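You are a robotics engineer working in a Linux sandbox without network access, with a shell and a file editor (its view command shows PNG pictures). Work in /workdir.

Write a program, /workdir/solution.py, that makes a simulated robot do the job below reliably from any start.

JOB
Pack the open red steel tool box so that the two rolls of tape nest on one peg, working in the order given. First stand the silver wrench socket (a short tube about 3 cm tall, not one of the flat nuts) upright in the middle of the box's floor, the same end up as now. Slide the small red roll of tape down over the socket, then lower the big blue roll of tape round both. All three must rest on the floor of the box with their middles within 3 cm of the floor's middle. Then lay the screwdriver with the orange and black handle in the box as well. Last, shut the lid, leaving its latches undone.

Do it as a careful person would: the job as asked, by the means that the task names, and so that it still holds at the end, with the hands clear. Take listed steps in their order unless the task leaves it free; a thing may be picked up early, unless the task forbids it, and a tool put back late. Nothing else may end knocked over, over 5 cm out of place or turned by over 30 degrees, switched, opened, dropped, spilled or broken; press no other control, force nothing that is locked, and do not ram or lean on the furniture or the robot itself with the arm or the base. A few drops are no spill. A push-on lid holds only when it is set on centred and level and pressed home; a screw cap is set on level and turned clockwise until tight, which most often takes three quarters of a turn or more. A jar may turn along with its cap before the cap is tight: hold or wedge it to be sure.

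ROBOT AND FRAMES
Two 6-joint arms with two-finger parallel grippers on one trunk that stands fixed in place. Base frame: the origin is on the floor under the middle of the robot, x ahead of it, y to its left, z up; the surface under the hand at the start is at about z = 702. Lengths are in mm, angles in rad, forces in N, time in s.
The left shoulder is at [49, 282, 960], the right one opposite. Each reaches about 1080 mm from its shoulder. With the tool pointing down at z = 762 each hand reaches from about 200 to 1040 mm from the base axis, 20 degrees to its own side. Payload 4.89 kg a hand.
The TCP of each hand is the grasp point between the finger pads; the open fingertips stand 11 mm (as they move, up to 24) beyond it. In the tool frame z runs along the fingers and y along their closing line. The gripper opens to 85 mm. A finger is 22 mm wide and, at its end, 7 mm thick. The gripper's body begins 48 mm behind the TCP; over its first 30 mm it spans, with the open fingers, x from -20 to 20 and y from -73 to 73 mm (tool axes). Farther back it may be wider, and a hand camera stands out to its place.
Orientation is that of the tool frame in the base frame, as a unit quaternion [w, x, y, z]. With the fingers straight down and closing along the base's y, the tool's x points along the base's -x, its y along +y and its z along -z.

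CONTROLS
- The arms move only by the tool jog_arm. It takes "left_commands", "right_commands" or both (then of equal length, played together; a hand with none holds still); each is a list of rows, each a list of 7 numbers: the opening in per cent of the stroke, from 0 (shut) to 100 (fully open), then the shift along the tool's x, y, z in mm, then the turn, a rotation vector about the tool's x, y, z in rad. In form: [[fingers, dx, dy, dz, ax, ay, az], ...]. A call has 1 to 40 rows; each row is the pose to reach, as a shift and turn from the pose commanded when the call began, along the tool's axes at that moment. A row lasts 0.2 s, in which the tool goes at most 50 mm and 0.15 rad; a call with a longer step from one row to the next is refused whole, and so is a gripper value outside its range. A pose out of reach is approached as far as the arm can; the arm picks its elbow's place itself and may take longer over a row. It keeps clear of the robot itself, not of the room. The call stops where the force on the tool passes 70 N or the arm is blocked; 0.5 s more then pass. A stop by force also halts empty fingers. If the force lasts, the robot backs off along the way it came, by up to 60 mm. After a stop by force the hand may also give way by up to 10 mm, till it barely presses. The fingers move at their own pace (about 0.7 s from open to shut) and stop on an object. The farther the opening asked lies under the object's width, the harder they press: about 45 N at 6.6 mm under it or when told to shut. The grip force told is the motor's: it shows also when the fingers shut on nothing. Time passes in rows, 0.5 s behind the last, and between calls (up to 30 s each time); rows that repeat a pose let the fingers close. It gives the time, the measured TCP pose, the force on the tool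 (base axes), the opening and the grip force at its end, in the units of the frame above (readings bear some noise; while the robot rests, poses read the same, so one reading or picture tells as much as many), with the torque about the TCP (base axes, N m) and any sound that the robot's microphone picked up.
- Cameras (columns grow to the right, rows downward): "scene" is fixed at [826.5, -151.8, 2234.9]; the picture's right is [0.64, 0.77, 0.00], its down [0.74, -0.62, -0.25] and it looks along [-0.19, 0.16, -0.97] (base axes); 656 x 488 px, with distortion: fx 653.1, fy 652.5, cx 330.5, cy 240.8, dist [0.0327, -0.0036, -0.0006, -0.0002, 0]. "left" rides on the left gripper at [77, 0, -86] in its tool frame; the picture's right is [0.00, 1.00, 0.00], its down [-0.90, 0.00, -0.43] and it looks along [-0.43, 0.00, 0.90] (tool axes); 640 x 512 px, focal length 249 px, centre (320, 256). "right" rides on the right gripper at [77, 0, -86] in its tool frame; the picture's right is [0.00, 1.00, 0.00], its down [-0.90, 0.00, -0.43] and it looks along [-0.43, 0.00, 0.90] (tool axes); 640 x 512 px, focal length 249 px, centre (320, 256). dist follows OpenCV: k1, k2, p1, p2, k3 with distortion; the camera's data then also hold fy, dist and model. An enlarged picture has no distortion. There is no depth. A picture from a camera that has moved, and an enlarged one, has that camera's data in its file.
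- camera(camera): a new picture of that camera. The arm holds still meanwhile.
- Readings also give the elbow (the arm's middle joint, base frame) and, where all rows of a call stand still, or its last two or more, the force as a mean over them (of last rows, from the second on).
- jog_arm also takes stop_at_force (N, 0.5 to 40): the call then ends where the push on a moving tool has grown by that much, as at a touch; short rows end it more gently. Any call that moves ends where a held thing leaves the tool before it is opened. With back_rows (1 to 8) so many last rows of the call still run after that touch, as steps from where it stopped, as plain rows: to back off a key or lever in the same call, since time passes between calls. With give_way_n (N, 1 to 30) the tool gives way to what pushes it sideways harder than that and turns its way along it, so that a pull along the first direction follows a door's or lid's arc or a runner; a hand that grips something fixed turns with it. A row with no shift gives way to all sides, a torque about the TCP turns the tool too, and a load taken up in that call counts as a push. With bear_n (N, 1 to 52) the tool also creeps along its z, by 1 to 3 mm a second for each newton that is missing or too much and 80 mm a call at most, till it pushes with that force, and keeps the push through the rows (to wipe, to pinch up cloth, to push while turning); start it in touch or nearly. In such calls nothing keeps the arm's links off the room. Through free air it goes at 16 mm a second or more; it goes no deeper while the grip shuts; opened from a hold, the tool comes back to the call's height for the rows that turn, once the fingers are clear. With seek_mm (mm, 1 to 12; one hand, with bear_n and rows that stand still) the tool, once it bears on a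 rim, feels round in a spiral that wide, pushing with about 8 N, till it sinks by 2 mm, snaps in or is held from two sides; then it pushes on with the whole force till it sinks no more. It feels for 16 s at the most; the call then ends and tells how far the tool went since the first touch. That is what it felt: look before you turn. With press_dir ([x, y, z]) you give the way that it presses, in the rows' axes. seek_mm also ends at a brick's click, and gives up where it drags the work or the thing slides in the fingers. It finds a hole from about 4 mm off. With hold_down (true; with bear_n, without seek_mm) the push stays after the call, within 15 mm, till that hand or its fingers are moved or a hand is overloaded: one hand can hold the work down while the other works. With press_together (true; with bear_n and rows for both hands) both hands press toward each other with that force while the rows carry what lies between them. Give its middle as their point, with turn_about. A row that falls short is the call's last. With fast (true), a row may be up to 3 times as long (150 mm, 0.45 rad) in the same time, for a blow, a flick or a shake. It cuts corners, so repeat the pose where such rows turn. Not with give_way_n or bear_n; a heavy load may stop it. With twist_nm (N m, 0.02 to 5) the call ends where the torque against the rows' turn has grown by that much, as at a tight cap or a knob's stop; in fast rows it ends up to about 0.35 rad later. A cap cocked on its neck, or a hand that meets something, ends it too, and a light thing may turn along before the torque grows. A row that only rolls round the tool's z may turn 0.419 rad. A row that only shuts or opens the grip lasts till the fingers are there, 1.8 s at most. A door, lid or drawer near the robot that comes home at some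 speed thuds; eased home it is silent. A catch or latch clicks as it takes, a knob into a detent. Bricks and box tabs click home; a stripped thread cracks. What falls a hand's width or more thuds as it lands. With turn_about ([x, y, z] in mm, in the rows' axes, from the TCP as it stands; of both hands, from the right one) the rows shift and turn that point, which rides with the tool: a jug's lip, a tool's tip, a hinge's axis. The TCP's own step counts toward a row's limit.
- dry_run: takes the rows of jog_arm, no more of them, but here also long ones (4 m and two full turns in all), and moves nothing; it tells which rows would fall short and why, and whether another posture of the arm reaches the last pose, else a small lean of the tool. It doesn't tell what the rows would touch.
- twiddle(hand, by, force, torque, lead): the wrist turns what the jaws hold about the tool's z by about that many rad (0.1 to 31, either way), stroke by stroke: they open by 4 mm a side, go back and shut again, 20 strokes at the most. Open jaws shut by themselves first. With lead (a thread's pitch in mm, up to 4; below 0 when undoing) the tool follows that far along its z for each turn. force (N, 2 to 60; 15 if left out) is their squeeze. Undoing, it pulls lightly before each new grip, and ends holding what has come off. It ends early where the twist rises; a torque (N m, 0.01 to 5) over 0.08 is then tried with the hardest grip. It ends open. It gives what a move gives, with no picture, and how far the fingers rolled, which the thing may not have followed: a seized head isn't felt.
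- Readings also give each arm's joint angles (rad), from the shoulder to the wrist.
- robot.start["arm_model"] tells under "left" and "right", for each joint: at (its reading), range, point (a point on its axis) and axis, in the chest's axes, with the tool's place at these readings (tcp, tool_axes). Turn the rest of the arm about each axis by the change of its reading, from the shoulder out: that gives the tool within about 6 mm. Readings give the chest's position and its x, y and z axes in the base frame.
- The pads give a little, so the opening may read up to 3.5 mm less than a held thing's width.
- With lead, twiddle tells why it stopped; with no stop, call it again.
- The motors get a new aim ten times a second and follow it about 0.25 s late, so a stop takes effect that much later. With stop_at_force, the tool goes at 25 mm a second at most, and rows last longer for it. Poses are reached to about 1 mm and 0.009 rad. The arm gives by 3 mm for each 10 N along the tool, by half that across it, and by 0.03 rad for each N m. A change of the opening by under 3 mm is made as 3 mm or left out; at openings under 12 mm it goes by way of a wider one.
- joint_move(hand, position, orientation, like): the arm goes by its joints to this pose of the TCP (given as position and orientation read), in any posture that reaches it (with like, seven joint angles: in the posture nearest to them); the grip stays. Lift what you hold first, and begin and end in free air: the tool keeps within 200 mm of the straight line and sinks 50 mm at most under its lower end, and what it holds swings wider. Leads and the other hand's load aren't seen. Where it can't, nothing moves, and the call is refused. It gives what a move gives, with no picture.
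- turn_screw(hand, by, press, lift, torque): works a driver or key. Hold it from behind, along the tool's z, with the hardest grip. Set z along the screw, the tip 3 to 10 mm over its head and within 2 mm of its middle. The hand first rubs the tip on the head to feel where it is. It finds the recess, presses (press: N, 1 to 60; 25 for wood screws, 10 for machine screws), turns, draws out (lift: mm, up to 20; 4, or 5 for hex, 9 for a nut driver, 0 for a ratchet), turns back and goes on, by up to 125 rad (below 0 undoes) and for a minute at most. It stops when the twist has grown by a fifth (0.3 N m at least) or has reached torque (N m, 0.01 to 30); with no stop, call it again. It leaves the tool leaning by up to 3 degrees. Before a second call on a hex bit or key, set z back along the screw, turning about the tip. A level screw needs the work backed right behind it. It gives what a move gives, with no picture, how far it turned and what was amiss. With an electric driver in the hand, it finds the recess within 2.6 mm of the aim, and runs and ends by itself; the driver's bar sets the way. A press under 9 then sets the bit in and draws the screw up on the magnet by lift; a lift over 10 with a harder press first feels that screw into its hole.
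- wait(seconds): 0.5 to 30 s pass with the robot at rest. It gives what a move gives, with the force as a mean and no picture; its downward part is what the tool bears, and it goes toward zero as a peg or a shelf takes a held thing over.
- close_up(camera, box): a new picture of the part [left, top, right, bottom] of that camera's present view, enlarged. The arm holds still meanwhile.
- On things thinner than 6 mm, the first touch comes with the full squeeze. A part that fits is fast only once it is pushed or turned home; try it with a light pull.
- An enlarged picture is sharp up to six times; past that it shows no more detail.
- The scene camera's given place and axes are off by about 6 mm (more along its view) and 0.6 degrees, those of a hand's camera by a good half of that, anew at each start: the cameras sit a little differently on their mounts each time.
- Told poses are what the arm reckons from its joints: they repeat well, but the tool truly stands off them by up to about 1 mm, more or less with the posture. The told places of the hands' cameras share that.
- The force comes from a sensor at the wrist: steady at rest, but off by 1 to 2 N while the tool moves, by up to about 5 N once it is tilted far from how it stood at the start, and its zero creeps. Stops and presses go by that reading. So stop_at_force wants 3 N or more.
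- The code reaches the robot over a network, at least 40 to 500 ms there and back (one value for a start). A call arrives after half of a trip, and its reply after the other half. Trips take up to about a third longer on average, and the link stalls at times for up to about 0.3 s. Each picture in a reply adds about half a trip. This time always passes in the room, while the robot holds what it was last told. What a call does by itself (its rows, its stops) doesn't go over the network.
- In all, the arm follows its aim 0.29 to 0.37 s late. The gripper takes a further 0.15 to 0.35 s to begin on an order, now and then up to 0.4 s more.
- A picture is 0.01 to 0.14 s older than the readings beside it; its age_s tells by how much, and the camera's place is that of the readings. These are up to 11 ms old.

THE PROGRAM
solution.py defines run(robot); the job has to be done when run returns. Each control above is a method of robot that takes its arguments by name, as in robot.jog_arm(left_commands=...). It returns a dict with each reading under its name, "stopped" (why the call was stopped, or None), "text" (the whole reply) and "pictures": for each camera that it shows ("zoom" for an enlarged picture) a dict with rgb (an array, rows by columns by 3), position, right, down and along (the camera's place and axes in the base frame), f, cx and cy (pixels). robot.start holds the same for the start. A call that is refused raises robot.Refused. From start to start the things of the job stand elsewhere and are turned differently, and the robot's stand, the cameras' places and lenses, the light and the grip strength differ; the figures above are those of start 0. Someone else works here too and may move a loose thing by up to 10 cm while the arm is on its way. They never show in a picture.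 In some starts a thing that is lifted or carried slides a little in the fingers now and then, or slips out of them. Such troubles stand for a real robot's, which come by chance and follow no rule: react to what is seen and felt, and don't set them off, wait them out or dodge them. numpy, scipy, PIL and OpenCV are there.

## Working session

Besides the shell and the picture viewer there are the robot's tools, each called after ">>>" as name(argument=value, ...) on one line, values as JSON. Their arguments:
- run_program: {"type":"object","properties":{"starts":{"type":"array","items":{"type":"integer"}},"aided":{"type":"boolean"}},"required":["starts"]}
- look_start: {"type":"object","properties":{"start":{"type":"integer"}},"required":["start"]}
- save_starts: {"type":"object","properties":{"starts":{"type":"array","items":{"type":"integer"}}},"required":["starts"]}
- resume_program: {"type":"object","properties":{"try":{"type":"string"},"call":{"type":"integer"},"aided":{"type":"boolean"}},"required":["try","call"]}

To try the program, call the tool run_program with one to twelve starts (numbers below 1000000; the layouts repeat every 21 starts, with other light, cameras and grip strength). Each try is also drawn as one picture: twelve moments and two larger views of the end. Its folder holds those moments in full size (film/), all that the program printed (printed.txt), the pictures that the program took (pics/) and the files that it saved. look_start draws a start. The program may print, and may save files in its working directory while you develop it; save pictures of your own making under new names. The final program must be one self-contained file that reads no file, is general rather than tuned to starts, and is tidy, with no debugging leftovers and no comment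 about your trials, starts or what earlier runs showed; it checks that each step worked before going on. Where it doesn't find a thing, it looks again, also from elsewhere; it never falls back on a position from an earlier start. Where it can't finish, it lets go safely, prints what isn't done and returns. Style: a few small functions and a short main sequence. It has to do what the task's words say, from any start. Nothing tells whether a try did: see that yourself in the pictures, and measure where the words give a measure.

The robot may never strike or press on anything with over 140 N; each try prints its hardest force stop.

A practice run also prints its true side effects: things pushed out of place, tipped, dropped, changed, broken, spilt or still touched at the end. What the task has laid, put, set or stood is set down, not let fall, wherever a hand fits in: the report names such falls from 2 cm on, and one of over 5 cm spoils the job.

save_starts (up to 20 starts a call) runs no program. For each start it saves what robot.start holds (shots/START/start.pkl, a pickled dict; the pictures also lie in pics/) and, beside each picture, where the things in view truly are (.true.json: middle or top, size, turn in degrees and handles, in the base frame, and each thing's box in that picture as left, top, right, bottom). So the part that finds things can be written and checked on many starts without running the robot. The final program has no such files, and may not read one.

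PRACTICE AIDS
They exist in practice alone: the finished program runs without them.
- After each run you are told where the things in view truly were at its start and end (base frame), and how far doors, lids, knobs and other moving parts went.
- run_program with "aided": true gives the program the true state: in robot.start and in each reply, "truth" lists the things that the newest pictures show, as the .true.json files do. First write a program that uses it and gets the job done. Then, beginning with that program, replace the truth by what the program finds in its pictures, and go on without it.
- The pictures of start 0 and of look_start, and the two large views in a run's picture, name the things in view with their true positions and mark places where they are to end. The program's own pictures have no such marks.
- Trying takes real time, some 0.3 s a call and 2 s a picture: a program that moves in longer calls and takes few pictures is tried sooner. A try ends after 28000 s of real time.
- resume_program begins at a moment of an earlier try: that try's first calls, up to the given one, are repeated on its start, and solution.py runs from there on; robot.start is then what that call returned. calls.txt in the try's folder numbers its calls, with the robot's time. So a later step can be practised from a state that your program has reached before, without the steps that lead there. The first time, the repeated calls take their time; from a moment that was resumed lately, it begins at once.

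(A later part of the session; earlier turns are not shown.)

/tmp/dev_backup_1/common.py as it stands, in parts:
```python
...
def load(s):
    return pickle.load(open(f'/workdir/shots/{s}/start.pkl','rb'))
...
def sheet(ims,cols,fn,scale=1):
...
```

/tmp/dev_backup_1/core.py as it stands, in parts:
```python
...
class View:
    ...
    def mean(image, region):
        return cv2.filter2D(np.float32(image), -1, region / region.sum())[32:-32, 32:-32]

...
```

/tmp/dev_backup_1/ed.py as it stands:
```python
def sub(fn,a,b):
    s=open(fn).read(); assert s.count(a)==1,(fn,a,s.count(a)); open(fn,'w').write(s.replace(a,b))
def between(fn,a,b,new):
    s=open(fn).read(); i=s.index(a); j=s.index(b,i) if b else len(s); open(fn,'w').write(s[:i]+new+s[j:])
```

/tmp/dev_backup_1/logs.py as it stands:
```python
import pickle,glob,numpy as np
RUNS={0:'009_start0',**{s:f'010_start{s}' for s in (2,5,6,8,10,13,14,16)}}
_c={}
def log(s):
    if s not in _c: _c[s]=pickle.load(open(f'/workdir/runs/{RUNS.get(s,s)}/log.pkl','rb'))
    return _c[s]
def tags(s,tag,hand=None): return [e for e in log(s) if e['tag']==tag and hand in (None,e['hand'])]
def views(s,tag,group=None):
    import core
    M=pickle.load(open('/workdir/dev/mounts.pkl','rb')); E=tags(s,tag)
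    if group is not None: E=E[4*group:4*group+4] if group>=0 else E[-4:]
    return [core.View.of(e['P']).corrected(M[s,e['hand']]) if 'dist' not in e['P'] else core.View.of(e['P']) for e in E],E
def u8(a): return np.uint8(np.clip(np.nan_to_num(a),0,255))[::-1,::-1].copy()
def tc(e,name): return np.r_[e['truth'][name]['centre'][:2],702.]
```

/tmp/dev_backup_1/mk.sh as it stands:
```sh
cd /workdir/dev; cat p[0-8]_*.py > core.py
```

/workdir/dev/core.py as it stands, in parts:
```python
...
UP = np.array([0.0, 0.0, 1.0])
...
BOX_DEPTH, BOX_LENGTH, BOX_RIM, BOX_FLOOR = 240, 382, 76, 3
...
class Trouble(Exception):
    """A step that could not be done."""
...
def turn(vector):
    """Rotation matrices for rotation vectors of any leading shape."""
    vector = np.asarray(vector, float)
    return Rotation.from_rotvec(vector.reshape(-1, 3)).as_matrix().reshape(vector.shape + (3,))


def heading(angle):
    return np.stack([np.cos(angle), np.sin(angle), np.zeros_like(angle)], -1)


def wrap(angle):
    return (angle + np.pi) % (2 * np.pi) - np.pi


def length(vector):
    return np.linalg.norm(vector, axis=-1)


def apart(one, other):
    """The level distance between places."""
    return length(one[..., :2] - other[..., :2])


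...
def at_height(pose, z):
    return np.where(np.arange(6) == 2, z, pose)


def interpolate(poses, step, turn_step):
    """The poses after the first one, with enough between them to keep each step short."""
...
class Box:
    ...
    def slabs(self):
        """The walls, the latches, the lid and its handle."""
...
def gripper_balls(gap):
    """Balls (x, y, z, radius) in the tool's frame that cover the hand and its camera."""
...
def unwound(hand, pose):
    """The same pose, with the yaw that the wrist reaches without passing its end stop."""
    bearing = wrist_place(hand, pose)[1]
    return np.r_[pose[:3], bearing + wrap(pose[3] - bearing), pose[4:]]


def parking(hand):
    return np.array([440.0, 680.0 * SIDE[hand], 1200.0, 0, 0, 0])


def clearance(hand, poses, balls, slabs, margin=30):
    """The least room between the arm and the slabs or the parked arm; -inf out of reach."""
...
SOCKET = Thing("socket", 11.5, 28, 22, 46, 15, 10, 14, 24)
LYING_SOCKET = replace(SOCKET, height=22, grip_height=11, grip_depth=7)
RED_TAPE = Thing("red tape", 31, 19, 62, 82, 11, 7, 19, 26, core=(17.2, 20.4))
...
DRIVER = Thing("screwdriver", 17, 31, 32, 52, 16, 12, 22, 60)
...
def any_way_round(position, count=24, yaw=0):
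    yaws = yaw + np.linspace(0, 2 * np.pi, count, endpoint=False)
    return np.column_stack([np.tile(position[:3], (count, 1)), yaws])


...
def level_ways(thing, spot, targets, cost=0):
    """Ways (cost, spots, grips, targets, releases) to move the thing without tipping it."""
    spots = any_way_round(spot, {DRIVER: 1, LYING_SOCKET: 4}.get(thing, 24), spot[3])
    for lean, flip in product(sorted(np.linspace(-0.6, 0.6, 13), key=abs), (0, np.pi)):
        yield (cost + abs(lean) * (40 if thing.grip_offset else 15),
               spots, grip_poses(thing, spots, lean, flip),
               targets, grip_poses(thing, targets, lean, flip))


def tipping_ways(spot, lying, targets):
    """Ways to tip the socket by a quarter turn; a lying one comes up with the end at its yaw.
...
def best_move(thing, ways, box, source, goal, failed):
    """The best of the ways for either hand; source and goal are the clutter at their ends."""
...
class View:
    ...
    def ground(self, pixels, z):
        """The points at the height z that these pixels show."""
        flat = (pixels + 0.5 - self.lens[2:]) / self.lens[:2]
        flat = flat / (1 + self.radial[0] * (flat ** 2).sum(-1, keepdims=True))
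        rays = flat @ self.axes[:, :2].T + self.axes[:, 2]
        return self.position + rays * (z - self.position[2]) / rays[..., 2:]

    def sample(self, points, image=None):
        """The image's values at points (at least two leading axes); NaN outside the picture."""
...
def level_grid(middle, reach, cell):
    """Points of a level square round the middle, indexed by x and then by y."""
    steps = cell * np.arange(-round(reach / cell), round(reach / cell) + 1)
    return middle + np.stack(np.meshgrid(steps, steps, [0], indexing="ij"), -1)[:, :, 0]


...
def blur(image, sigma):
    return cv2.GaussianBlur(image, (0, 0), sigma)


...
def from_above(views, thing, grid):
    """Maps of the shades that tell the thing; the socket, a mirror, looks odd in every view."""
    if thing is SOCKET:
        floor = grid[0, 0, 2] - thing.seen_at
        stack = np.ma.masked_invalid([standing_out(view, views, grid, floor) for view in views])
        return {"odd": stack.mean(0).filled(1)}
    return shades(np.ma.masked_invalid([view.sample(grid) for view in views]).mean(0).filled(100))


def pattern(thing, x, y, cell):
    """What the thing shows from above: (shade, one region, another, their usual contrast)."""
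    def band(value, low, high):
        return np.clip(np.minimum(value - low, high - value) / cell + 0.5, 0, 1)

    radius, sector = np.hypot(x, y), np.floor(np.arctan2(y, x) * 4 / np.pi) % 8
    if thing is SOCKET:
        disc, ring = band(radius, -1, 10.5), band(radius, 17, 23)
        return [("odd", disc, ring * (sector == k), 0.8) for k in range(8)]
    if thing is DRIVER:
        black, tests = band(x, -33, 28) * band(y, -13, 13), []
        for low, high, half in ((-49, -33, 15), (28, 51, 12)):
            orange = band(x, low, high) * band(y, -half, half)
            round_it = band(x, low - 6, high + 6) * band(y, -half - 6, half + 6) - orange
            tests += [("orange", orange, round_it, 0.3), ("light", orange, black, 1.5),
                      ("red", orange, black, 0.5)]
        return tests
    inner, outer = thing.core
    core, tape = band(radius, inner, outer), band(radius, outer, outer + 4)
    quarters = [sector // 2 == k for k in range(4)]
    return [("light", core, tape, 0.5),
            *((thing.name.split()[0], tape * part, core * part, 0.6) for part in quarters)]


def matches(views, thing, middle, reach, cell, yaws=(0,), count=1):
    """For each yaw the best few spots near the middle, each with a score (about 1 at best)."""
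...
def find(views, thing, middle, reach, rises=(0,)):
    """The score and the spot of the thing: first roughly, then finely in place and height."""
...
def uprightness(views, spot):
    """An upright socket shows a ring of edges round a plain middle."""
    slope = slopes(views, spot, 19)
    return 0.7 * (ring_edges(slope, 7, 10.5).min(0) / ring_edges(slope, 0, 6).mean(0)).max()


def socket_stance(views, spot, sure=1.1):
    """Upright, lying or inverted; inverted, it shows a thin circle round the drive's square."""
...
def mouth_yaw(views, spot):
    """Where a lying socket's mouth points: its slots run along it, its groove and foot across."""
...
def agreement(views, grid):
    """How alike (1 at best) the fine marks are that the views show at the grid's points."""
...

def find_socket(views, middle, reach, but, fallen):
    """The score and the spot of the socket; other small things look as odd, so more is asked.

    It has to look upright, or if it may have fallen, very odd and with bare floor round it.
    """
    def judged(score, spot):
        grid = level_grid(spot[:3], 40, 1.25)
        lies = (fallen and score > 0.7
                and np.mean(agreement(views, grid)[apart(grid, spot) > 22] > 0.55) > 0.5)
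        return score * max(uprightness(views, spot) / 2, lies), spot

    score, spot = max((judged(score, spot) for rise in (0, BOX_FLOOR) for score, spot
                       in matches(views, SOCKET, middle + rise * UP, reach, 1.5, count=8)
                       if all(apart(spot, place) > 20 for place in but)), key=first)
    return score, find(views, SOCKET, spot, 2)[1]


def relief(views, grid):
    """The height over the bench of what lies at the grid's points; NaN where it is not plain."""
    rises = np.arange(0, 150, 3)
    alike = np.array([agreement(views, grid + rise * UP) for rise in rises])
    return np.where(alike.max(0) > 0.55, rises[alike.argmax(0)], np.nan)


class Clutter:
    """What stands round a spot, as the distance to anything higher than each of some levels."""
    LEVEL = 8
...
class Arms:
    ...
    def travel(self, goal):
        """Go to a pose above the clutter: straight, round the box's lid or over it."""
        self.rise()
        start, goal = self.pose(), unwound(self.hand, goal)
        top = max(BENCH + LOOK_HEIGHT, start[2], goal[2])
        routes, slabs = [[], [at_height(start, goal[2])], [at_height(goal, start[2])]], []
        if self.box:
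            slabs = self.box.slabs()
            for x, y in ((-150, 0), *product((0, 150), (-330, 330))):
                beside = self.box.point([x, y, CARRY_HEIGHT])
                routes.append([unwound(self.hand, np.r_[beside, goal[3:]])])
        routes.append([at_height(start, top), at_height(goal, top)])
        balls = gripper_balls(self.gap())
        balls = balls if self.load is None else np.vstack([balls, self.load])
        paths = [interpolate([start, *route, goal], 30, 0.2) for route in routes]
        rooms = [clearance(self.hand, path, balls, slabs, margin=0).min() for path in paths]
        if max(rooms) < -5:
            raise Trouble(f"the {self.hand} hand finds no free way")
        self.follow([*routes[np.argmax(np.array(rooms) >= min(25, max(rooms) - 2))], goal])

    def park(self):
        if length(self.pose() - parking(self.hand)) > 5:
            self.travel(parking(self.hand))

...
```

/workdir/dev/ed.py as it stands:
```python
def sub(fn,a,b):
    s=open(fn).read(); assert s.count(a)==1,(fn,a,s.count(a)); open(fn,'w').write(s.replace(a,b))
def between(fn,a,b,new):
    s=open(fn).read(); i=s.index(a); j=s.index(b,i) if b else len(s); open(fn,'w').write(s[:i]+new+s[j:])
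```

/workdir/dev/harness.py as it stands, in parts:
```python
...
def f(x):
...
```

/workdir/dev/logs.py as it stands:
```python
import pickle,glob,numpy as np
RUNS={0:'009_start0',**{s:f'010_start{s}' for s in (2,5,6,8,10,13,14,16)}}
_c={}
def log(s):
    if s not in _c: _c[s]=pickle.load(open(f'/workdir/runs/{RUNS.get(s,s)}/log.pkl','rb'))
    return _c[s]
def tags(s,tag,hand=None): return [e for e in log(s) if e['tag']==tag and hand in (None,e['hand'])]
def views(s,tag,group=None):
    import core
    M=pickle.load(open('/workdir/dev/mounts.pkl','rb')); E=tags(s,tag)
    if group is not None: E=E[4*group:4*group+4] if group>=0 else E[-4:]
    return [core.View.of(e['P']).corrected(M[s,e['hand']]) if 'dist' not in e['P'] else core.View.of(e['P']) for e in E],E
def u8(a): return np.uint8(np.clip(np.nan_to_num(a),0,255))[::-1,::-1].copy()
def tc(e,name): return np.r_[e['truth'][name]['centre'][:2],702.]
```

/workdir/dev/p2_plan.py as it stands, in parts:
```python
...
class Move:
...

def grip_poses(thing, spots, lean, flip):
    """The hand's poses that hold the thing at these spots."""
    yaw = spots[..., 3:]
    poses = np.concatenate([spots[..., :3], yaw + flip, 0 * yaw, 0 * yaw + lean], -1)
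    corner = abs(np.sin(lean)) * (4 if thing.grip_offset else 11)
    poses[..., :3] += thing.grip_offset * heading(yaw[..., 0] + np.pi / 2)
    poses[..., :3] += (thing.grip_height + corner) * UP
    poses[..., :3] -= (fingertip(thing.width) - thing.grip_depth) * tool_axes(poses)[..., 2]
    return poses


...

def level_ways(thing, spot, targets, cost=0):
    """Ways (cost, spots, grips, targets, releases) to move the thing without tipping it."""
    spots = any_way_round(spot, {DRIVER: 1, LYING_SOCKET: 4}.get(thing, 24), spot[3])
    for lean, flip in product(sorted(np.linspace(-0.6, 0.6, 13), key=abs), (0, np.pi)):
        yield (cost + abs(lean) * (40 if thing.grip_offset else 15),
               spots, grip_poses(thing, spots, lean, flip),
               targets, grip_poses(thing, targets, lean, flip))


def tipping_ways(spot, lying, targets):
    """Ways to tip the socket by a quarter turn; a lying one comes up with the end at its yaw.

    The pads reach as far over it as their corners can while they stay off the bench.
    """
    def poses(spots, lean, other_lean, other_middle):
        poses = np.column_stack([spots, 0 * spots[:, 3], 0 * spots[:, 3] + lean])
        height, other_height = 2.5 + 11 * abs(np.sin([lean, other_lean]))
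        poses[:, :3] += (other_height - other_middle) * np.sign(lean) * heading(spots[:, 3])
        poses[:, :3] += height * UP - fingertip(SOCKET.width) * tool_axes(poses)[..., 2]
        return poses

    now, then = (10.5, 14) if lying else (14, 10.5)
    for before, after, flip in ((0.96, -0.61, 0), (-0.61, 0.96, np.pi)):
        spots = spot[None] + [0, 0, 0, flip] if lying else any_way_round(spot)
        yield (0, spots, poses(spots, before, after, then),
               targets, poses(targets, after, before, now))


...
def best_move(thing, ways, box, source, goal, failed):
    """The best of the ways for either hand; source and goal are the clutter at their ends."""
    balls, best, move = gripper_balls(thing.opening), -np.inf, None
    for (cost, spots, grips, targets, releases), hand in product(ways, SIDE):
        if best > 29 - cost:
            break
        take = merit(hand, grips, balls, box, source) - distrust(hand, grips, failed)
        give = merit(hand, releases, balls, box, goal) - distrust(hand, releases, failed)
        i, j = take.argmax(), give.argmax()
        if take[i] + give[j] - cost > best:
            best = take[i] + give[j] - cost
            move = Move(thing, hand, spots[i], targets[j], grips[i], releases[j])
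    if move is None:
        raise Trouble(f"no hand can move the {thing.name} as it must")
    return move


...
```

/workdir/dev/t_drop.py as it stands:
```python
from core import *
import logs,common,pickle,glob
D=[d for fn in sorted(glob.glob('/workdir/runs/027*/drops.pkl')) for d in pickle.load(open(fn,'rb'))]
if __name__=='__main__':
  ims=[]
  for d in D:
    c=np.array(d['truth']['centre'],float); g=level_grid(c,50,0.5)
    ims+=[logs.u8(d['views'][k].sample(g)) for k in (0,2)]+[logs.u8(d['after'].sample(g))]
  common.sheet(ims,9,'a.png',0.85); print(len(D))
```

View /workdir/dev/a.png

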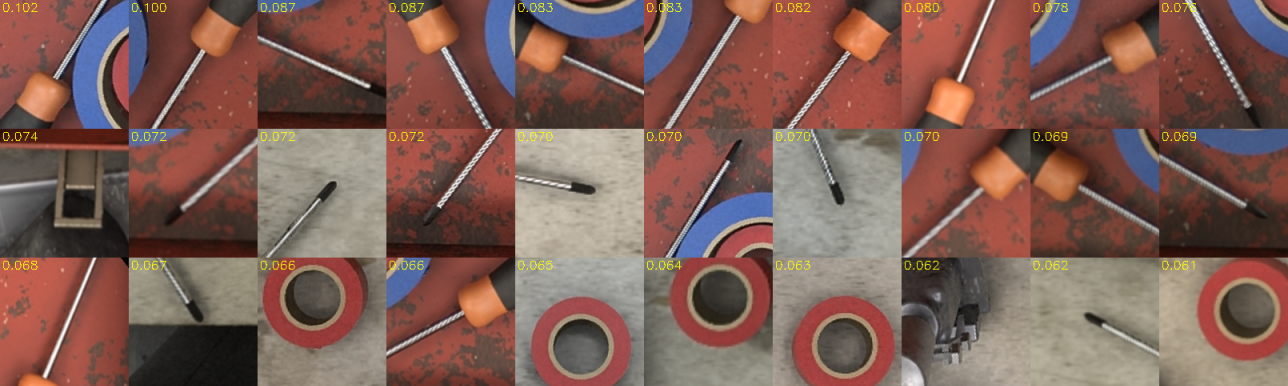

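```bash
cd /workdir/dev; cat > /tmp/collect_false.py <<'EOF'
import sys; sys.path.insert(0,'/workdir/dev')
from core import *
import pickle,glob
out=[]
for fn in sorted(glob.glob('/workdir/runs/0[12][0-9]_*/log.pkl')):
    if not any(k in fn for k in ('016_','017_','018_','026_')): continue
    try: L=pickle.load(open(fn,'rb'))
    except Exception as e: continue
    n=0
    for e in L:
        if e['tag']=='look' and e['args'][-1] in (190,250) and 'socket' in e['truth']:
            out.append((fn[14:25],e['result'][-1],e['args'][0],e['truth']['socket'])); n+=1
            if n>=6: break
for e in pickle.load(open('/tmp/l14.pkl','rb')): out.append(('l14',e['result'][-1],e['args'][0],e['truth']['socket']))
pickle.dump(out,open('/tmp/false_views.pkl','wb')); print(len(out))
EOF
python /tmp/collect_false.py
cat > t_glint2.py <<'EOF'
from core import *
import logs,common,pickle,glob,sys
from t_drop import D
def band(value,low,high,cell=1): return np.clip(np.minimum(value-low,high-value)/cell+.5,0,1)
def cands(views,middle,reach,n=2):
    grid=level_grid(np.r_[middle[:2],702+18],reach+30,1.0)
    maps=[]
    for v in views:
        rgb=np.nan_to_num(v.sample(grid),nan=100)
        tone=rgb.min(-1)/100
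        maps.append(abs(blur(tone,.7)-blur(tone,2)))
    g=np.sort(maps,0)[:3].mean(0)
    best=0*g; yw=0*g
    for yaw in np.arange(12)*np.pi/12:
        x,y,_=np.moveaxis(level_grid(0,26,1)@turn(yaw*UP),-1,0)
        ends=band(abs(x),18,24)*band(y,-6,6)
        T=[]
        for a,b,s in product((-12,-4,4),(0,),(-1,1)):
            one=np.float32(band(x,a,a+8)*band(s*y,2,7)); T.append(cv2.filter2D(g,-1,one/one.sum()-ends/ends.sum())/.1)
        s=np.exp(np.log(np.maximum(T,.05)).mean(0)); yw=np.where(s>best,yaw,yw); best=np.maximum(best,s)
    s=best*(apart(grid,middle)<reach); out=[]
    for _ in range(n):
        at=np.unravel_index(s.argmax(),s.shape); out.append((float(s[at]),grid[at],yw[at])); s=s*(apart(grid,grid[at])>25)
    return out
if __name__=='__main__':
  ims=[]
  for d in D:
    if not 45<d['truth']['tilt']<135: continue
    c=np.array(d['truth']['centre'],float); C=cands(d['views'],c,190)
    print(c,d['truth']['yaw'],[f'{s:.2f}@{apart(p,c):.0f} {np.degrees(y):.0f}' for s,p,y in C])
  F=[]
  for fn,V,mid,so in pickle.load(open('/tmp/false_views.pkl','rb')):
            for s,p,y in cands(V,mid,200,2):
                if apart(p,np.array(so['centre']))>20: F.append((s,fn,p,logs.u8(V[0].sample(level_grid(p,40,.5)))))
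                elif 45<so['tilt']<135: print(fn,round(s,2),round(apart(p,np.array(so['centre'])),1),round(apart(p,mid)))
  F.sort(key=lambda x:-x[0]); seen=[]
  for s,fn,p,im in F:
    if any(fn==a and apart(p,b)<20 for a,b in seen): continue
    seen.append((fn,p)); cv2.putText(im,f'{s:.2f}',(2,14),0,.5,(255,255,0)); ims.append(im)
    if len(ims)==20: break
  common.sheet(ims,10,'a.png',.8)
EOF
time python t_glint2.py
```

```text
157
[687. 111. 715.] 35.0 ['1.55@2 135', '0.26@127 0']
[687. 111. 715.] 35.0 ['1.60@2 135', '0.36@129 15']
[730. 123. 715.] 26.0 ['1.58@3 135', '0.25@130 0']
[ 506. -121.  712.] -16.0 ['1.29@3 90', '0.46@66 165']
[ 506. -121.  712.] -16.0 ['1.47@3 90', '0.43@64 120']
[722. -18. 712.] 159.0 ['1.05@1 60', '0.41@115 45']
[680. 189. 715.] 48.0 ['1.43@0 150', '0.40@109 45']
[367.  68. 712.] 99.0 ['1.19@1 15', '0.44@102 60']
[540. 148. 712.] 127.0 ['1.51@1 30', '0.81@114 15']
[846. 269. 715.] 0.0 ['1.55@3 75', '0.56@131 0']
[846. 269. 715.] 0.0 ['1.52@3 90', '0.51@171 0']
[559. -39. 712.] 155.0 ['1.13@2 45', '0.57@125 0']
[642. 262. 715.] 46.0 ['1.49@1 120', '0.52@110 30']
[642. 262. 715.] 46.0 ['1.50@1 120', '0.55@110 30']
017_start62 1.33 0.6 83
017_start62 1.28 0.9 83
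017_start62 1.47 1.6 2
017_start62 1.34 0.1 83
018_start5/ 1.41 1.9 72
018_start5/ 1.47 0.9 1
l14 0.83 2.3 152
l14 1.05 2.0 106
l14 0.74 12.3 176
l14 0.79 12.3 182
l14 0.81 12.3 182
real	2m10.423s
user	2m4.144s
sys	0m6.915s
```

View /workdir/dev/a.png

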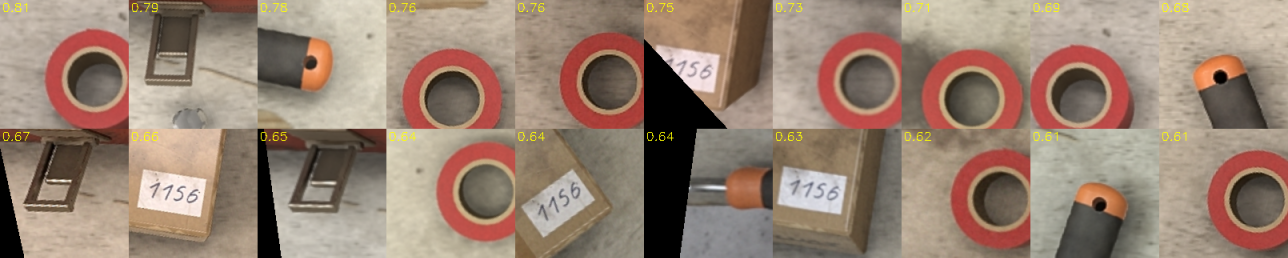

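```bash
cd /workdir/dev; cat > /tmp/mkc.py <<'EOF'
import sys; sys.path.insert(0,'/workdir/dev')
from t_glint2 import *
C=[]
for d in D:
    if 45<d['truth']['tilt']<135: C.append((1,d['views'],np.array(d['truth']['centre'],float),d['truth']['yaw']))
for fn,V,mid,so in pickle.load(open('/tmp/false_views.pkl','rb')):
    c=np.array(so['centre'],float)
    if 45<so['tilt']<135 and apart(c,mid)<200: C.append((1 if apart(c,mid)<30 else 2,V,c,so['yaw']))
    for s,p,y in cands(V,mid,200,3):
        if apart(p,c)>20 and s>.5: C.append((0,V,p,0))
pickle.dump(C,open('/tmp/cands.pkl','wb')); print(len(C))
EOF
python /tmp/mkc.py; cat > t_glint3.py <<'EOF'
from core import *
import pickle
from t_glint2 import band
C=pickle.load(open('/tmp/cands.pkl','rb'))
def score(views,c,feat,z=18,take=3,half=7):
    grid=level_grid(np.r_[c[:2],702+z],42,1.0)
    g=np.sort([feat(np.nan_to_num(v.sample(grid),nan=100)) for v in views],0)[:take].mean(0)
    best=0*g; yw=0*g
    for yaw in np.arange(12)*np.pi/12:
        x,y,_=np.moveaxis(level_grid(0,26,1)@turn(yaw*UP),-1,0)
        ends=band(abs(x),17,23)*band(y,-6,6); T=[]
        for a,s in product((-13,-4.3,4.3),(-1,1)):
            one=np.float32(band(x,a,a+8.7)*band(s*y,2,half)); T.append(cv2.filter2D(g,-1,one/one.sum()-ends/ends.sum())/.1)
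        s=np.exp(np.log(np.maximum(T,.05)).mean(0)); yw=np.where(s>best,yaw,yw); best=np.maximum(best,s)
    s=best*(apart(grid,c)<14); at=np.unravel_index(s.argmax(),s.shape); return s[at],apart(grid[at],c),yw[at]
def dog(t,a,b): return blur(t,a)-blur(t,b)
def chroma(rgb): return np.ptp(rgb,axis=-1)/(rgb.max(-1)+10)
F={'base':lambda r:abs(dog(r.min(-1)/100,.7,2)),
 'fine':lambda r:abs(dog(r.min(-1)/100,.4,1.3)),
 'sq':lambda r:abs(dog((r.min(-1)/160)**2,.7,2)),
 'neutral':lambda r:abs(dog(r.min(-1)/100,.7,2))*np.clip(1.3-3*blur(chroma(r),1.5),0,1),
 'sqneutral':lambda r:abs(dog((r.min(-1)/160)**2,.7,2))*np.clip(1.3-3*blur(chroma(r),1.5),0,1),
 'cube':lambda r:abs(dog((r.min(-1)/190)**3,.7,2)),
}
for n,feat in F.items():
  for take in (2,4):
    R=[(k,*score(V,c,feat,take=take),y) for k,V,c,y in C]; R=np.array(R); t=R[R[:,0]==1]; o=R[R[:,0]==2]
    dy=np.degrees(wrap(2*(t[:,3]-np.radians(t[:,4])-np.pi/2)))/2
    print(f'{n:10s}{take} true min {t[:,1].min():.2f} med {np.median(t[:,1]):.2f} oblique {np.sort(o[:,1]).round(2)[:4]} false {np.sort(R[R[:,0]==0,1])[::-1][:4].round(2)} err {t[:,2].mean():.1f} {t[:,2].max():.1f} yaw {abs(dy).max():.0f}')
EOF
python t_glint3.py
```

```text
141
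base      2 true min 0.78 med 1.22 oblique [0.48 0.57 0.62 0.68] false [0.72 0.67 0.64 0.64] err 1.9 3.2 yaw 26
base      4 true min 1.23 med 1.67 oblique [0.89 0.92 0.94 0.95] false [1.05 1.01 0.94 0.91] err 1.9 3.2 yaw 20
fine      2 true min 0.68 med 0.87 oblique [0.34 0.42 0.44 0.45] false [0.52 0.5  0.5  0.48] err 1.6 3.0 yaw 30
fine      4 true min 1.09 med 1.38 oblique [0.67 0.71 0.71 0.74] false [1.16 1.08 1.03 0.98] err 1.7 4.0 yaw 20
sq        2 true min 0.68 med 1.15 oblique [0.46 0.54 0.58 0.67] false [0.91 0.75 0.71 0.7 ] err 1.9 3.2 yaw 20
sq        4 true min 1.15 med 1.60 oblique [0.88 0.94 0.95 0.98] false [1.31 1.15 1.13 1.11] err 1.9 3.0 yaw 20
neutral   2 true min 0.37 med 0.58 oblique [0.39 0.47 0.51 0.53] false [0.56 0.54 0.5  0.47] err 2.5 7.1 yaw 87
neutral   4 true min 0.49 med 0.95 oblique [0.71 0.71 0.73 0.74] false [0.97 0.86 0.86 0.79] err 1.8 4.0 yaw 90
sqneutral 2 true min 0.37 med 0.71 oblique [0.37 0.45 0.48 0.52] false [0.85 0.71 0.69 0.68] err 2.6 7.1 yaw 87
sqneutral 4 true min 0.53 med 1.14 oblique [0.75 0.78 0.78 0.79] false [1.32 1.32 1.27 1.18] err 1.7 4.0 yaw 20
cube      2 true min 0.48 med 0.91 oblique [0.34 0.39 0.41 0.49] false [1.   0.87 0.8  0.79] err 1.9 3.2 yaw 20
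cube      4 true min 0.86 med 1.33 oblique [0.73 0.75 0.77 0.81] false [1.4  1.35 1.34 1.3 ] err 1.8 3.2 yaw 20
```

```bash
cd /workdir/dev; cat > t_glint4.py <<'EOF'
from core import *
import pickle
from t_glint2 import band
C=pickle.load(open('/tmp/cands.pkl','rb'))
def score(views,c,feat,z=18,half=7):
    grid=level_grid(np.r_[c[:2],702+z],42,1.0)
    g=feat(np.array([np.nan_to_num(v.sample(grid),nan=100) for v in views]))
    best=0*g; yw=0*g
    for yaw in np.arange(12)*np.pi/12:
        x,y,_=np.moveaxis(level_grid(0,26,1)@turn(yaw*UP),-1,0)
        ends=band(abs(x),17,23)*band(y,-6,6); T=[]
        for a,s in product((-13,-4.3,4.3),(-1,1)):
            one=np.float32(band(x,a,a+8.7)*band(s*y,2,half)); T.append(cv2.filter2D(g,-1,one/one.sum()-ends/ends.sum())/.1)
        s=np.exp(np.log(np.maximum(T,.05)).mean(0)); yw=np.where(s>best,yaw,yw); best=np.maximum(best,s)
    s=best*(apart(grid,c)<14); at=np.unravel_index(s.argmax(),s.shape); return s[at],apart(grid[at],c),yw[at]
def dogs(R,a=.7,b=2): return np.array([blur(t,a)-blur(t,b) for t in R.min(-1)/100])
def dev(M): return abs(M-np.median(M,0))
def pair(M): return np.sort([blur(abs(a-b),1) for a,b in combinations(M,2)],0)
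F={'base':lambda R:abs(dogs(R)).mean(0),
 'dev':lambda R:dev(dogs(R)).mean(0),
 'pairmin':lambda R:pair(dogs(R))[0],
 'pair3':lambda R:pair(dogs(R))[:3].mean(0),
 'pairall':lambda R:pair(dogs(R)).mean(0),
 'pair3fine':lambda R:pair(dogs(R,.4,1.3))[:3].mean(0),
 'pair3wide':lambda R:pair(dogs(R,.7,4))[:3].mean(0),
 'pair3raw':lambda R:pair(R.min(-1)/100)[:3].mean(0),
 'geo':lambda R:np.sqrt(pair(dogs(R)).mean(0)*np.sort([blur(abs(m),1) for m in dogs(R)],0)[0]),
}
for n,feat in F.items():
    R=[(k,*score(V,c,feat),y) for k,V,c,y in C]; R=np.array(R); t=R[R[:,0]==1]; o=R[R[:,0]==2]
    dy=np.degrees(wrap(2*(t[:,3]-np.radians(t[:,4])-np.pi/2)))/2
    print(f'{n:10s} true min {t[:,1].min():.2f} med {np.median(t[:,1]):.2f} oblique {np.sort(o[:,1]).round(2)[:4]} false {np.sort(R[R[:,0]==0,1])[::-1][:4].round(2)} err {t[:,2].mean():.1f} {t[:,2].max():.1f} yaw {abs(dy).max():.0f}')
EOF
python t_glint4.py
```

```text
base       true min 1.23 med 1.67 oblique [0.89 0.92 0.94 0.95] false [1.05 1.01 0.94 0.91] err 1.9 3.2 yaw 20
dev        true min 0.33 med 0.55 oblique [0.33 0.38 0.42 0.44] false [1.03 0.99 0.83 0.79] err 2.7 5.0 yaw 60
pairmin    true min 0.28 med 0.44 oblique [0.28 0.28 0.31 0.33] false [0.88 0.73 0.72 0.68] err 1.6 3.0 yaw 27
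pair3      true min 0.38 med 0.65 oblique [0.35 0.45 0.46 0.48] false [1.14 1.13 1.08 1.07] err 2.1 6.1 yaw 90
pairall    true min 0.56 med 0.91 oblique [0.53 0.62 0.68 0.69] false [1.91 1.83 1.28 1.26] err 2.7 5.8 yaw 60
pair3fine  true min 0.36 med 0.82 oblique [0.31 0.4  0.52 0.53] false [1.24 1.23 1.17 1.16] err 2.3 6.1 yaw 90
pair3wide  true min 0.55 med 0.81 oblique [0.57 0.64 0.66 0.73] false [1.53 1.51 1.37 1.34] err 2.3 5.0 yaw 75
pair3raw   true min 0.71 med 1.15 oblique [0.9  0.94 0.96 1.01] false [2.72 2.7  2.49 2.46] err 3.4 8.9 yaw 46
geo        true min 0.79 med 1.01 oblique [0.56 0.58 0.74 0.74] false [0.82 0.81 0.73 0.72] err 1.3 3.2 yaw 20
```

```bash
cd /workdir/dev; cat > t_chg.py <<'EOF'
from core import *
import pickle,glob,common
ims=[]
for fn in sorted(glob.glob('/workdir/runs/027*/drops.pkl')):
    D=pickle.load(open(fn,'rb')); before=D[0]['before']
    for d in D:
        after=d['after']; c=np.array(d['truth']['centre'],float)
        ch=np.log(np.float32(after.rgb)+20)-np.log(np.float32(before.rgb)+20)
        ch=length(blur(ch,.8)-blur(ch,8))
        s=blur(ch,2.5)-blur(ch,7); out=[]; s0=s.copy()
        for _ in range(4):
            v,u=np.unravel_index(s.argmax(),s.shape); p=after.ground(np.array([u,v],float),715); out.append(f'{s[v,u]:.3f}@{apart(p,c):.0f}({p[0]:.0f},{p[1]:.0f})'); cv2.circle(s,(int(u),int(v)),14,0,-1)
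        print(fn[18:25],d['truth']['tilt'],*out)
    ims.append(np.uint8(np.clip(ch*600,0,255)))
common.sheet(ims,3,'a.png',.7)
EOF
python t_chg.py
```

```text
start10 90 0.357@788(227,-529) 0.299@824(177,-537) 0.272@874(138,-570) 0.267@188(507,57)
start10 90 0.268@188(507,57) 0.134@788(227,-529) 0.125@27(708,94) 0.115@880(135,-575)
start14 90 0.370@10(740,123) 0.134@594(227,-192) 0.087@1256(511,-1114) 0.074@795(130,-400)
start14 80 0.318@13(519,-120) 0.133@288(227,-192) 0.084@579(118,309) 0.076@991(513,-1112)
start14 80 0.765@997(508,-1118) 0.320@13(519,-120) 0.134@288(227,-192) 0.083@625(4,-493)
start16 0 0.312@260(673,-50) 0.248@5(671,215) 0.050@398(562,592) 0.038@839(-106,522)
start16 0 0.252@15(672,-46) 0.093@779(59,415) 0.073@842(-74,320) 0.062@960(-90,517)
start16 0 0.311@262(673,-50) 0.271@6(671,217) 0.046@396(562,592) 0.037@362(527,543)
start16 0 0.130@13(674,-43) 0.056@938(-95,476) 0.046@657(560,590) 0.046@891(-66,435)
start16 0 0.438@9(666,199) 0.313@244(673,-50) 0.061@653(59,415) 0.049@693(26,442)
start16 90 0.304@59(673,-50) 0.221@6(727,-14) 0.046@632(564,594) 0.046@952(-92,476)
start16 90 0.433@8(676,196) 0.311@239(673,-50) 0.068@827(-95,476) 0.061@792(-70,443)
start19 0 0.408@14(680,122) 0.228@199(529,-24) 0.110@667(66,411) 0.100@766(-20,462)
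start19 90 0.231@187(529,-24) 0.192@32(398,75) 0.102@388(49,289) 0.077@392(151,395)
start19 90 0.231@172(529,-24) 0.203@28(568,150) 0.071@569(1108,111) 0.063@461(151,395)
start19 90 0.415@19(865,265) 0.235@431(529,-24) 0.074@799(62,425) 0.070@783(72,382)
start19 90 0.420@19(865,265) 0.234@431(529,-24) 0.128@985(-137,341) 0.081@913(-65,335)
start3/ 0 0.321@860(-244,429) 0.312@8(444,-72) 0.259@804(-227,357) 0.153@825(-225,395)
start3/ 0 0.451@8(694,127) 0.409@993(-245,425) 0.343@957(-227,357) 0.190@961(-221,395)
start3/ 80 0.302@930(-244,429) 0.225@53(558,14) 0.217@880(-227,357) 0.184@183(393,38)
start8/ 90 0.392@27(669,261) 0.376@1471(627,-1209) 0.195@1468(586,-1205) 0.188@627(277,-248)
start8/ 90 0.397@27(669,261) 0.362@1471(627,-1209) 0.197@627(277,-248) 0.167@1444(585,-1181)
```

```bash
cd /workdir/dev; grep -E "travel|take gap|find_socket|look" ../runs/027_start10/out.txt | cut -c1-160 | tail -12; cat > t_10.py <<'EOF'
from core import *
import pickle,core
from harness import f
d=pickle.load(open('/workdir/runs/027_start10/drops.pkl','rb'))[0]
box=d['box']; spot=np.r_[d['truth']['centre'][:2],705,5.31]; cl=Clutter(d['views'],spot,SOCKET)
home=np.array([499.,64,702,0])
m=best_move(SOCKET,level_ways(LYING_SOCKET,spot,any_way_round(home)),box,cl,cl,[]); print(f(m),f(box))
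class A(Arms):
    def __init__(s,hand,pose): s.hand=hand; s.p=unwound(hand,pose); s.box=box; s.load=None
    def pose(s): return s.p
    def gap(s): return 22
    def follow(s,poses,*a,**k): print('  go',[f(p) for p in poses])
old=core.clearance
def cl2(*a,**k):
    r=old(*a,**k); print(np.round(r).clip(-99,99).astype(int)); return r
core.clearance=cl2
for a,b in ((parking(m.hand),at_height(m.grip,882)),(at_height(m.grip,882),at_height(m.release,882))):
    print(f(unwound(m.hand,a)),f(unwound(m.hand,b)))
    try: A(m.hand,a).travel(b)
    except Trouble as e: print(e)
EOF
python t_10.py | cut -c1-200
```

```text
    23 #11 look right [480.0 -80.0] (260,)
    53 #25 look left [480.0 -80.0] (260,)
    84 #40 look left [733.5 220.4] (600,)
   108 #51 look left [499.0 64.0] (190,)
   133 #58 take gap 20.7 force 44.2
   166 #73 look right [687.0 111.0] (190,)
   !! travel: Trouble('the left hand finds no free way') pose [439.7 680.0 1202.4 -0.00 0.00 0.00] gap 46.5 t=176.7
   199 #89 look left [687.0 111.0] (190,)
   224 #96 take gap 24.0 force 43.3
   !! travel: Trouble('the right hand finds no free way') pose [689.0 108.0 881.6 -0.98 -0.00 0.21] gap 24.0 t=226.3
Move(socket left grip [693.7 115.5 736.0 10.0 0.00 -0.50] rel [491.2 66.1 733.0 6.02 0.00 -0.50]) Box([721.5 228.2 702.0] 178.7 100.3)
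[440.0 680.0 1200.0 0.00 0.00 0.00] [693.7 115.5 882.0 -2.54 0.00 -0.50]
[92 92 92 92 92 92 92 72 46 24  7 -8 -6  0 -1  0  7 15 29 43 58 70 79 87]
[ 92  92  92  92  92  92  92  92  92  92  92  92  92  92  92  83  54  26
  -1 -27 -24 -37 -34 -24 -22 -12   6  24  44  62  75  87]
[ 92  92  92  92  92  92  92  92  92  92  92  92  92  92  92  92  92  92
  92  92 -99 -99  92  92  92  92  92  92  92  92  92  87]
[ 92  92  92  92  92  92  92  92  83  73  70  69  73  80  90  92  92  92
  92  92  92  92  62 -99 -99  75  87  92  92  92  87]
[ 92  92  92  92  92  92  92  92  92  92  92  92  92  92 -99 -99 -99 -99
  80  79  83  92  92  92  92  92  92  91  89  87]
[92 92 92 92 92 92 92 81 64 47 34 23 14  2  0  6  8  8 12 16 20 28 40 52
 64 77 90 92 92 66 79 90 92 82 79 80 86 87]
[ 92  92  92  92  92  92  92  92  92  92  92 -99 -99 -99 -99 -99 -99   4
  11  18  26  34  41  49  57  64  72  80  87]
[ 92  92  92  92  92  92  92  92  72  58  46  35  24  14   5  -1  -8 -15
 -26 -29 -27 -24 -28 -39 -32  -8   9  34  59  36  21  24  31  36  46  60
  74  87]
[ 92  92  92  92  92  92  92  92  92  92  92  92  92  92  92  92  92  92
  92  92  92 -99 -99  92  92  92  92  92  92  92  92  92  87]
  go ['[713.7 -101.7 882.0 -2.54 0.00 -0.50]', '[693.7 115.5 882.0 -2.54 0.00 -0.50]']
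[693.7 115.5 882.0 -2.54 0.00 -0.50] [491.2 66.1 882.0 -0.26 0.00 -0.50]
[ 71  49  22  -3 -23 -26 -44 -36 -25  -7  11  28]
[ 87  71  49  22  -3 -23 -26 -44 -36 -25  -7  11  28]
[ 71  49  22  -3 -23 -26 -44 -36 -25  -7  11  28  28]
[ 92  92  89  80  71  60  50  43  38  37  36  38  29   3 -22 -30 -26 -23
 -22 -18 -34 -47 -27 -25   1  28]
[ 89  90  83  76  64  51  40  30  27  30  36  43  51  61  70  52  39  31
  22  -1 -23 -33 -34 -46 -46 -37 -30 -27 -31 -19 -11   4  16  28]
[ 89  84  68  45  23   3 -12 -20 -24 -26 -24 -11 -23 -25 -21 -13  -1 -16
 -19 -14   5  28]
[ 79  72  56  41  27  13   0 -11 -21 -20 -20   1  20  39  59  80  53  30
  14  -4 -25 -21 -16 -12 -12 -12 -11  -7  -3   0  12  23  28]
[ 77  62  41  22   4  -5 -12 -24 -14   1   9  17  32  14  15  15  15  28]
[92 92 92 92 92 92 92 92 92 83 69 56 46 39 37 38 39 43 50 25 15 20 25 29
 23 28]
  go ['[693.7 115.5 1087.0 -2.54 0.00 -0.50]', '[491.2 66.1 1087.0 -0.26 0.00 -0.50]', '[491.2 66.1 882.0 -0.26 0.00 -0.50]']
```

```bash
cd /workdir/dev; cat > /tmp/e2.py <<'EOF'
from ed import *
sub('p5_find.py','''    """Maps of the shades that tell the thing; the socket, a mirror, looks odd in every view."""
    if thing is SOCKET:
''','''    """Maps of the shades that tell the thing; the socket, a mirror, looks odd in every view."""
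    if thing is LYING_SOCKET:
        whites = [np.nan_to_num(view.sample(grid).min(-1), nan=100) for view in views]
        return {"glint": np.mean([abs(blur(white, 0.7) - blur(white, 2)) for white in whites], 0)}
    if thing is SOCKET:
''')
sub('p5_find.py','''    if thing is DRIVER:
        black, tests''','''    if thing is LYING_SOCKET:
        beyond = band(abs(x), 17, 23) * band(y, -6, 6)
        return [("glint", band(x - along, -4.3, 4.3) * band(side * y, 2, 7), beyond, 10)
                for along, side in product((-8.7, 0, 8.7), (-1, 1))]
    if thing is DRIVER:
        black, tests''')
between('p5_find.py','def find_socket(','def relief(','''def find_socket(views, middle, reach, but, fallen):
    """The score and the spot of the socket; other small things look as odd, so more is asked.

    It has to look upright, or if it may have fallen, very odd and with bare floor round it.
    Where it has rolled against something, only its glints tell it.
    """
    def candidates(thing, *search):
        return [(score, spot) for rise in (0, BOX_FLOOR)
                for score, spot in matches(views, thing, middle + rise * UP, reach, *search)
                if all(apart(spot, place) > 20 for place in but)]

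    def judged(score, spot):
        grid = level_grid(spot[:3], 40, 1.25)
        lies = (fallen and score > 0.7
                and np.mean(agreement(views, grid)[apart(grid, spot) > 22] > 0.55) > 0.5)
        return score * max(uprightness(views, spot) / 2, lies), spot

    score, spot = max((judged(*match) for match in candidates(SOCKET, 1.5, (0,), 8)), key=first)
    found = [(score, find(views, SOCKET, spot, 2)[1])]
    if fallen and score < 0.6:
        found += [(0.4 * score ** 4, spot) for score, spot
                  in candidates(LYING_SOCKET, 1, np.radians(range(0, 180, 15)), 3)]
    return max(found, key=first)


''')
sub('p2_plan.py','replace(SOCKET, height=22, grip_height=11, grip_depth=7)','replace(SOCKET, height=22, grip_height=11, grip_depth=7, seen_at=17)')
sub('p2_plan.py','''    for lean, flip in product(sorted(''','''    if thing is LYING_SOCKET:   # held off centre, it comes away from a wall
        aside = np.column_stack([9 * heading(spots[:, 3]), np.zeros(4)])
        spots = np.vstack([spots, spots - aside, spots + aside])
    for lean, flip in product(sorted(''')
between('p6_arms.py','''        balls = gripper_balls(self.gap())''','''    def park(''','''        routes += [[np.r_[pose[:4], 0, 0] for pose in route] for route in routes[1:]]
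        balls = gripper_balls(self.gap())
        balls = balls if self.load is None else np.vstack([balls, self.load])
        best, most = None, -7
        for route in routes:
            path = interpolate([start, *route, goal], 30, 0.2)
            room = clearance(self.hand, path, balls, slabs, margin=0).min()
            if room > most + 2:
                best, most = route, room
            if most > 25:
                break
        if best is None:
            raise Trouble(f"the {self.hand} hand finds no free way")
        self.follow([*best, goal])

''')
EOF
PYTHONPATH=. python /tmp/e2.py && sh mk.sh && cat > t_ly.py <<'EOF'
from core import *
import pickle,time
from harness import f
from t_drop import D
for d in D:
    t=d['truth']; c=np.array(t['centre'],float)
    if not 45<t['tilt']<135: continue
    t0=time.time(); s,spot=find_socket(d['views'],np.r_[c[:2],702],240,[],True); t1=time.time()-t0
    st=socket_stance(d['views'],spot); spot[3]=mouth_yaw(d['views'],spot); cl=Clutter(d['views'],spot,SOCKET); box=d['box']
    targets=any_way_round(np.array([400,-100,702]))
    try:
        m=best_move(SOCKET,[*tipping_ways(spot,True,targets),*level_ways(LYING_SOCKET,spot,targets,cost=15)],box,cl,cl,[])
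        b=gripper_balls(46); r=(cl.room(m.grip,b),clearance(m.hand,m.grip,b,box.slabs()))
        print(f'{s:.2f} {t1:.1f}s',f(spot-np.r_[c[:2],702,0]),st,m.hand,f(m.grip-np.r_[spot,0,0]),f(m.spot[:2]-spot[:2]),f(r))
    except Trouble as e: print(s,e)
EOF
python t_ly.py
```

```text
0.75 1.0s [-1.5 0.0 3.0 5.31] lying right [10.2 6.9 29.6 1.57 0.00 0.20] [7.5 5.0] (6.25 [28.9])
0.86 1.0s [-1.5 0.0 3.0 5.31] lying right [10.2 6.9 29.6 1.57 0.00 0.20] [7.5 5.0] (12.37 [28.9])
0.90 0.9s [-1.5 -1.0 3.0 5.10] lying right [8.3 3.4 27.8 1.57 0.00 0.00] [8.3 3.4] (10.77 [19.2])
1.58 3.8s [-3.0 0.0 0.0 4.75] lying right [-10.7 -0.4 28.8 7.9 0.00 -0.10] [-9.0 -0.3] (12.30 [91.9])
2.74 3.9s [-3.0 0.0 0.0 4.75] lying right [-10.7 -0.4 28.8 7.9 0.00 -0.10] [-9.0 -0.3] (8.84 [91.9])
0.92 0.9s [-1.0 1.5 3.0 4.47] lying right [-2.7 -10.8 28.3 3.14 0.00 -0.61] [0.0 0.0] (9.01 [87.9])
0.85 0.9s [0.0 1.5 3.0 5.59] lying left [6.9 8.2 28.8 4.71 0.00 -0.10] [5.8 6.9] (20.58 [36.1])
0.86 0.9s [0.0 1.5 0.0 3.28] lying left [-11.0 -1.5 28.3 3.14 0.00 -0.61] [0.0 0.0] (15.66 [40.7])
0.89 0.9s [-1.0 -0.5 0.0 3.84] lying right [-8.5 -7.2 28.3 3.14 0.00 -0.61] [0.0 0.0] (23.28 [20.4])
3.93 3.7s [-3.0 0.0 0.0 1.47] lying left [-15.4 1.6 30.7 4.71 0.00 -0.40] [-9.0 0.9] (8.75 [12.3])
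3.52 3.8s [-3.0 0.0 0.0 1.47] lying left [-13.9 1.5 30.3 4.71 0.00 -0.30] [-9.0 0.9] (6.73 [10.5])
0.92 4.0s [0.0 -2.0 3.0 0.84] lying left [6.7 -6.0 27.8 4.71 0.00 0.00] [6.7 -6.0] (2.30 [39.8])
3.24 3.8s [1.0 1.0 3.0 5.45] lying left [12.7 11.4 31.0 1.57 0.00 0.50] [6.7 6.0] (0.00 [-1.3])
3.10 3.8s [1.0 1.0 0.0 5.45] lying left [12.7 11.4 31.0 1.57 0.00 0.50] [6.7 6.0] (0.00 [-1.3])
```

```bash
cd /workdir/dev; cat > /tmp/e3.py <<'EOF'
from ed import *
between('p2_plan.py','def level_ways(','def tipping_ways(','''def level_ways(thing, spot, targets, cost=0):
    """Ways (cost, spots, grips, targets, releases) to move the thing without tipping it.

    A lying socket may be held off centre, to get it away from a wall.
    """
    spots = any_way_round(spot, {DRIVER: 1, LYING_SOCKET: 4}.get(thing, 24), spot[3])
    for hold in product(sorted(np.linspace(-0.6, 0.6, 13), key=abs), (0, np.pi),
                        (0, -9, 9) if thing is LYING_SOCKET else (0,)):
        yield (cost + np.dot([40 if thing.grip_offset else 15, 0, 0.8], np.abs(hold)),
               spots, grip_poses(thing, spots, *hold), targets, grip_poses(thing, targets, *hold))


''')
sub('p2_plan.py','def grip_poses(thing, spots, lean, flip):','def grip_poses(thing, spots, lean, flip, aside):')
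sub('p2_plan.py','''    poses[..., :3] += (thing.grip_height + corner) * UP
''','''    poses[..., :3] += aside * heading(yaw[..., 0]) + (thing.grip_height + corner) * UP
''')
sub('p2_plan.py','''        if best > 29 - cost:
            break''','''        if best > 29 - cost:
            continue''')
EOF
PYTHONPATH=. python /tmp/e3.py && sh mk.sh && python t_ly.py
```

```text
0.75 1.1s [-1.5 0.0 3.0 5.31] lying left [6.7 4.5 31.0 1.57 0.00 0.50] [0.0 0.0] (8.75 [16.1])
0.86 1.0s [-1.5 0.0 3.0 5.31] lying left [6.7 4.5 31.0 1.57 0.00 0.50] [0.0 0.0] (32.43 [16.1])
0.90 1.0s [-1.5 -1.0 3.0 5.10] lying right [0.0 0.0 27.8 1.57 0.00 0.00] [0.0 0.0] (5.15 [27.3])
1.58 4.1s [-3.0 0.0 0.0 4.75] lying right [-3.3 -0.1 29.6 1.57 0.00 -0.20] [0.0 0.0] (7.64 [90.4])
2.74 4.0s [-3.0 0.0 0.0 4.75] lying right [-5.0 -0.2 30.3 1.57 0.00 -0.30] [0.0 0.0] (6.25 [92.0])
0.92 1.0s [-1.0 1.5 3.0 4.47] lying right [-2.7 -10.8 28.3 3.14 0.00 -0.61] [0.0 0.0] (9.01 [87.9])
0.85 1.0s [0.0 1.5 3.0 5.59] lying left [2.1 2.6 29.6 4.71 0.00 -0.20] [0.0 0.0] (27.28 [31.1])
0.86 1.0s [0.0 1.5 0.0 3.28] lying left [-11.0 -1.5 28.3 3.14 0.00 -0.61] [0.0 0.0] (15.66 [40.7])
0.89 1.0s [-1.0 -0.5 0.0 3.84] lying right [-8.5 -7.2 28.3 3.14 0.00 -0.61] [0.0 0.0] (23.28 [20.4])
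3.93 4.0s [-3.0 0.0 0.0 1.47] lying left [-15.4 1.6 30.7 4.71 0.00 -0.40] [0.0 0.0] (8.75 [12.3])
3.52 4.1s [-3.0 0.0 0.0 1.47] lying left [-13.9 1.5 30.3 4.71 0.00 -0.30] [0.0 0.0] (6.73 [10.5])
0.92 4.0s [0.0 -2.0 3.0 0.84] lying left [6.7 -6.0 27.8 4.71 0.00 0.00] [0.0 0.0] (2.30 [39.8])
3.24 3.9s [1.0 1.0 3.0 5.45] lying left [12.7 11.4 31.0 1.57 0.00 0.50] [0.0 0.0] (0.00 [-1.3])
3.10 4.1s [1.0 1.0 0.0 5.45] lying left [12.7 11.4 31.0 1.57 0.00 0.50] [0.0 0.0] (0.00 [-1.3])
```

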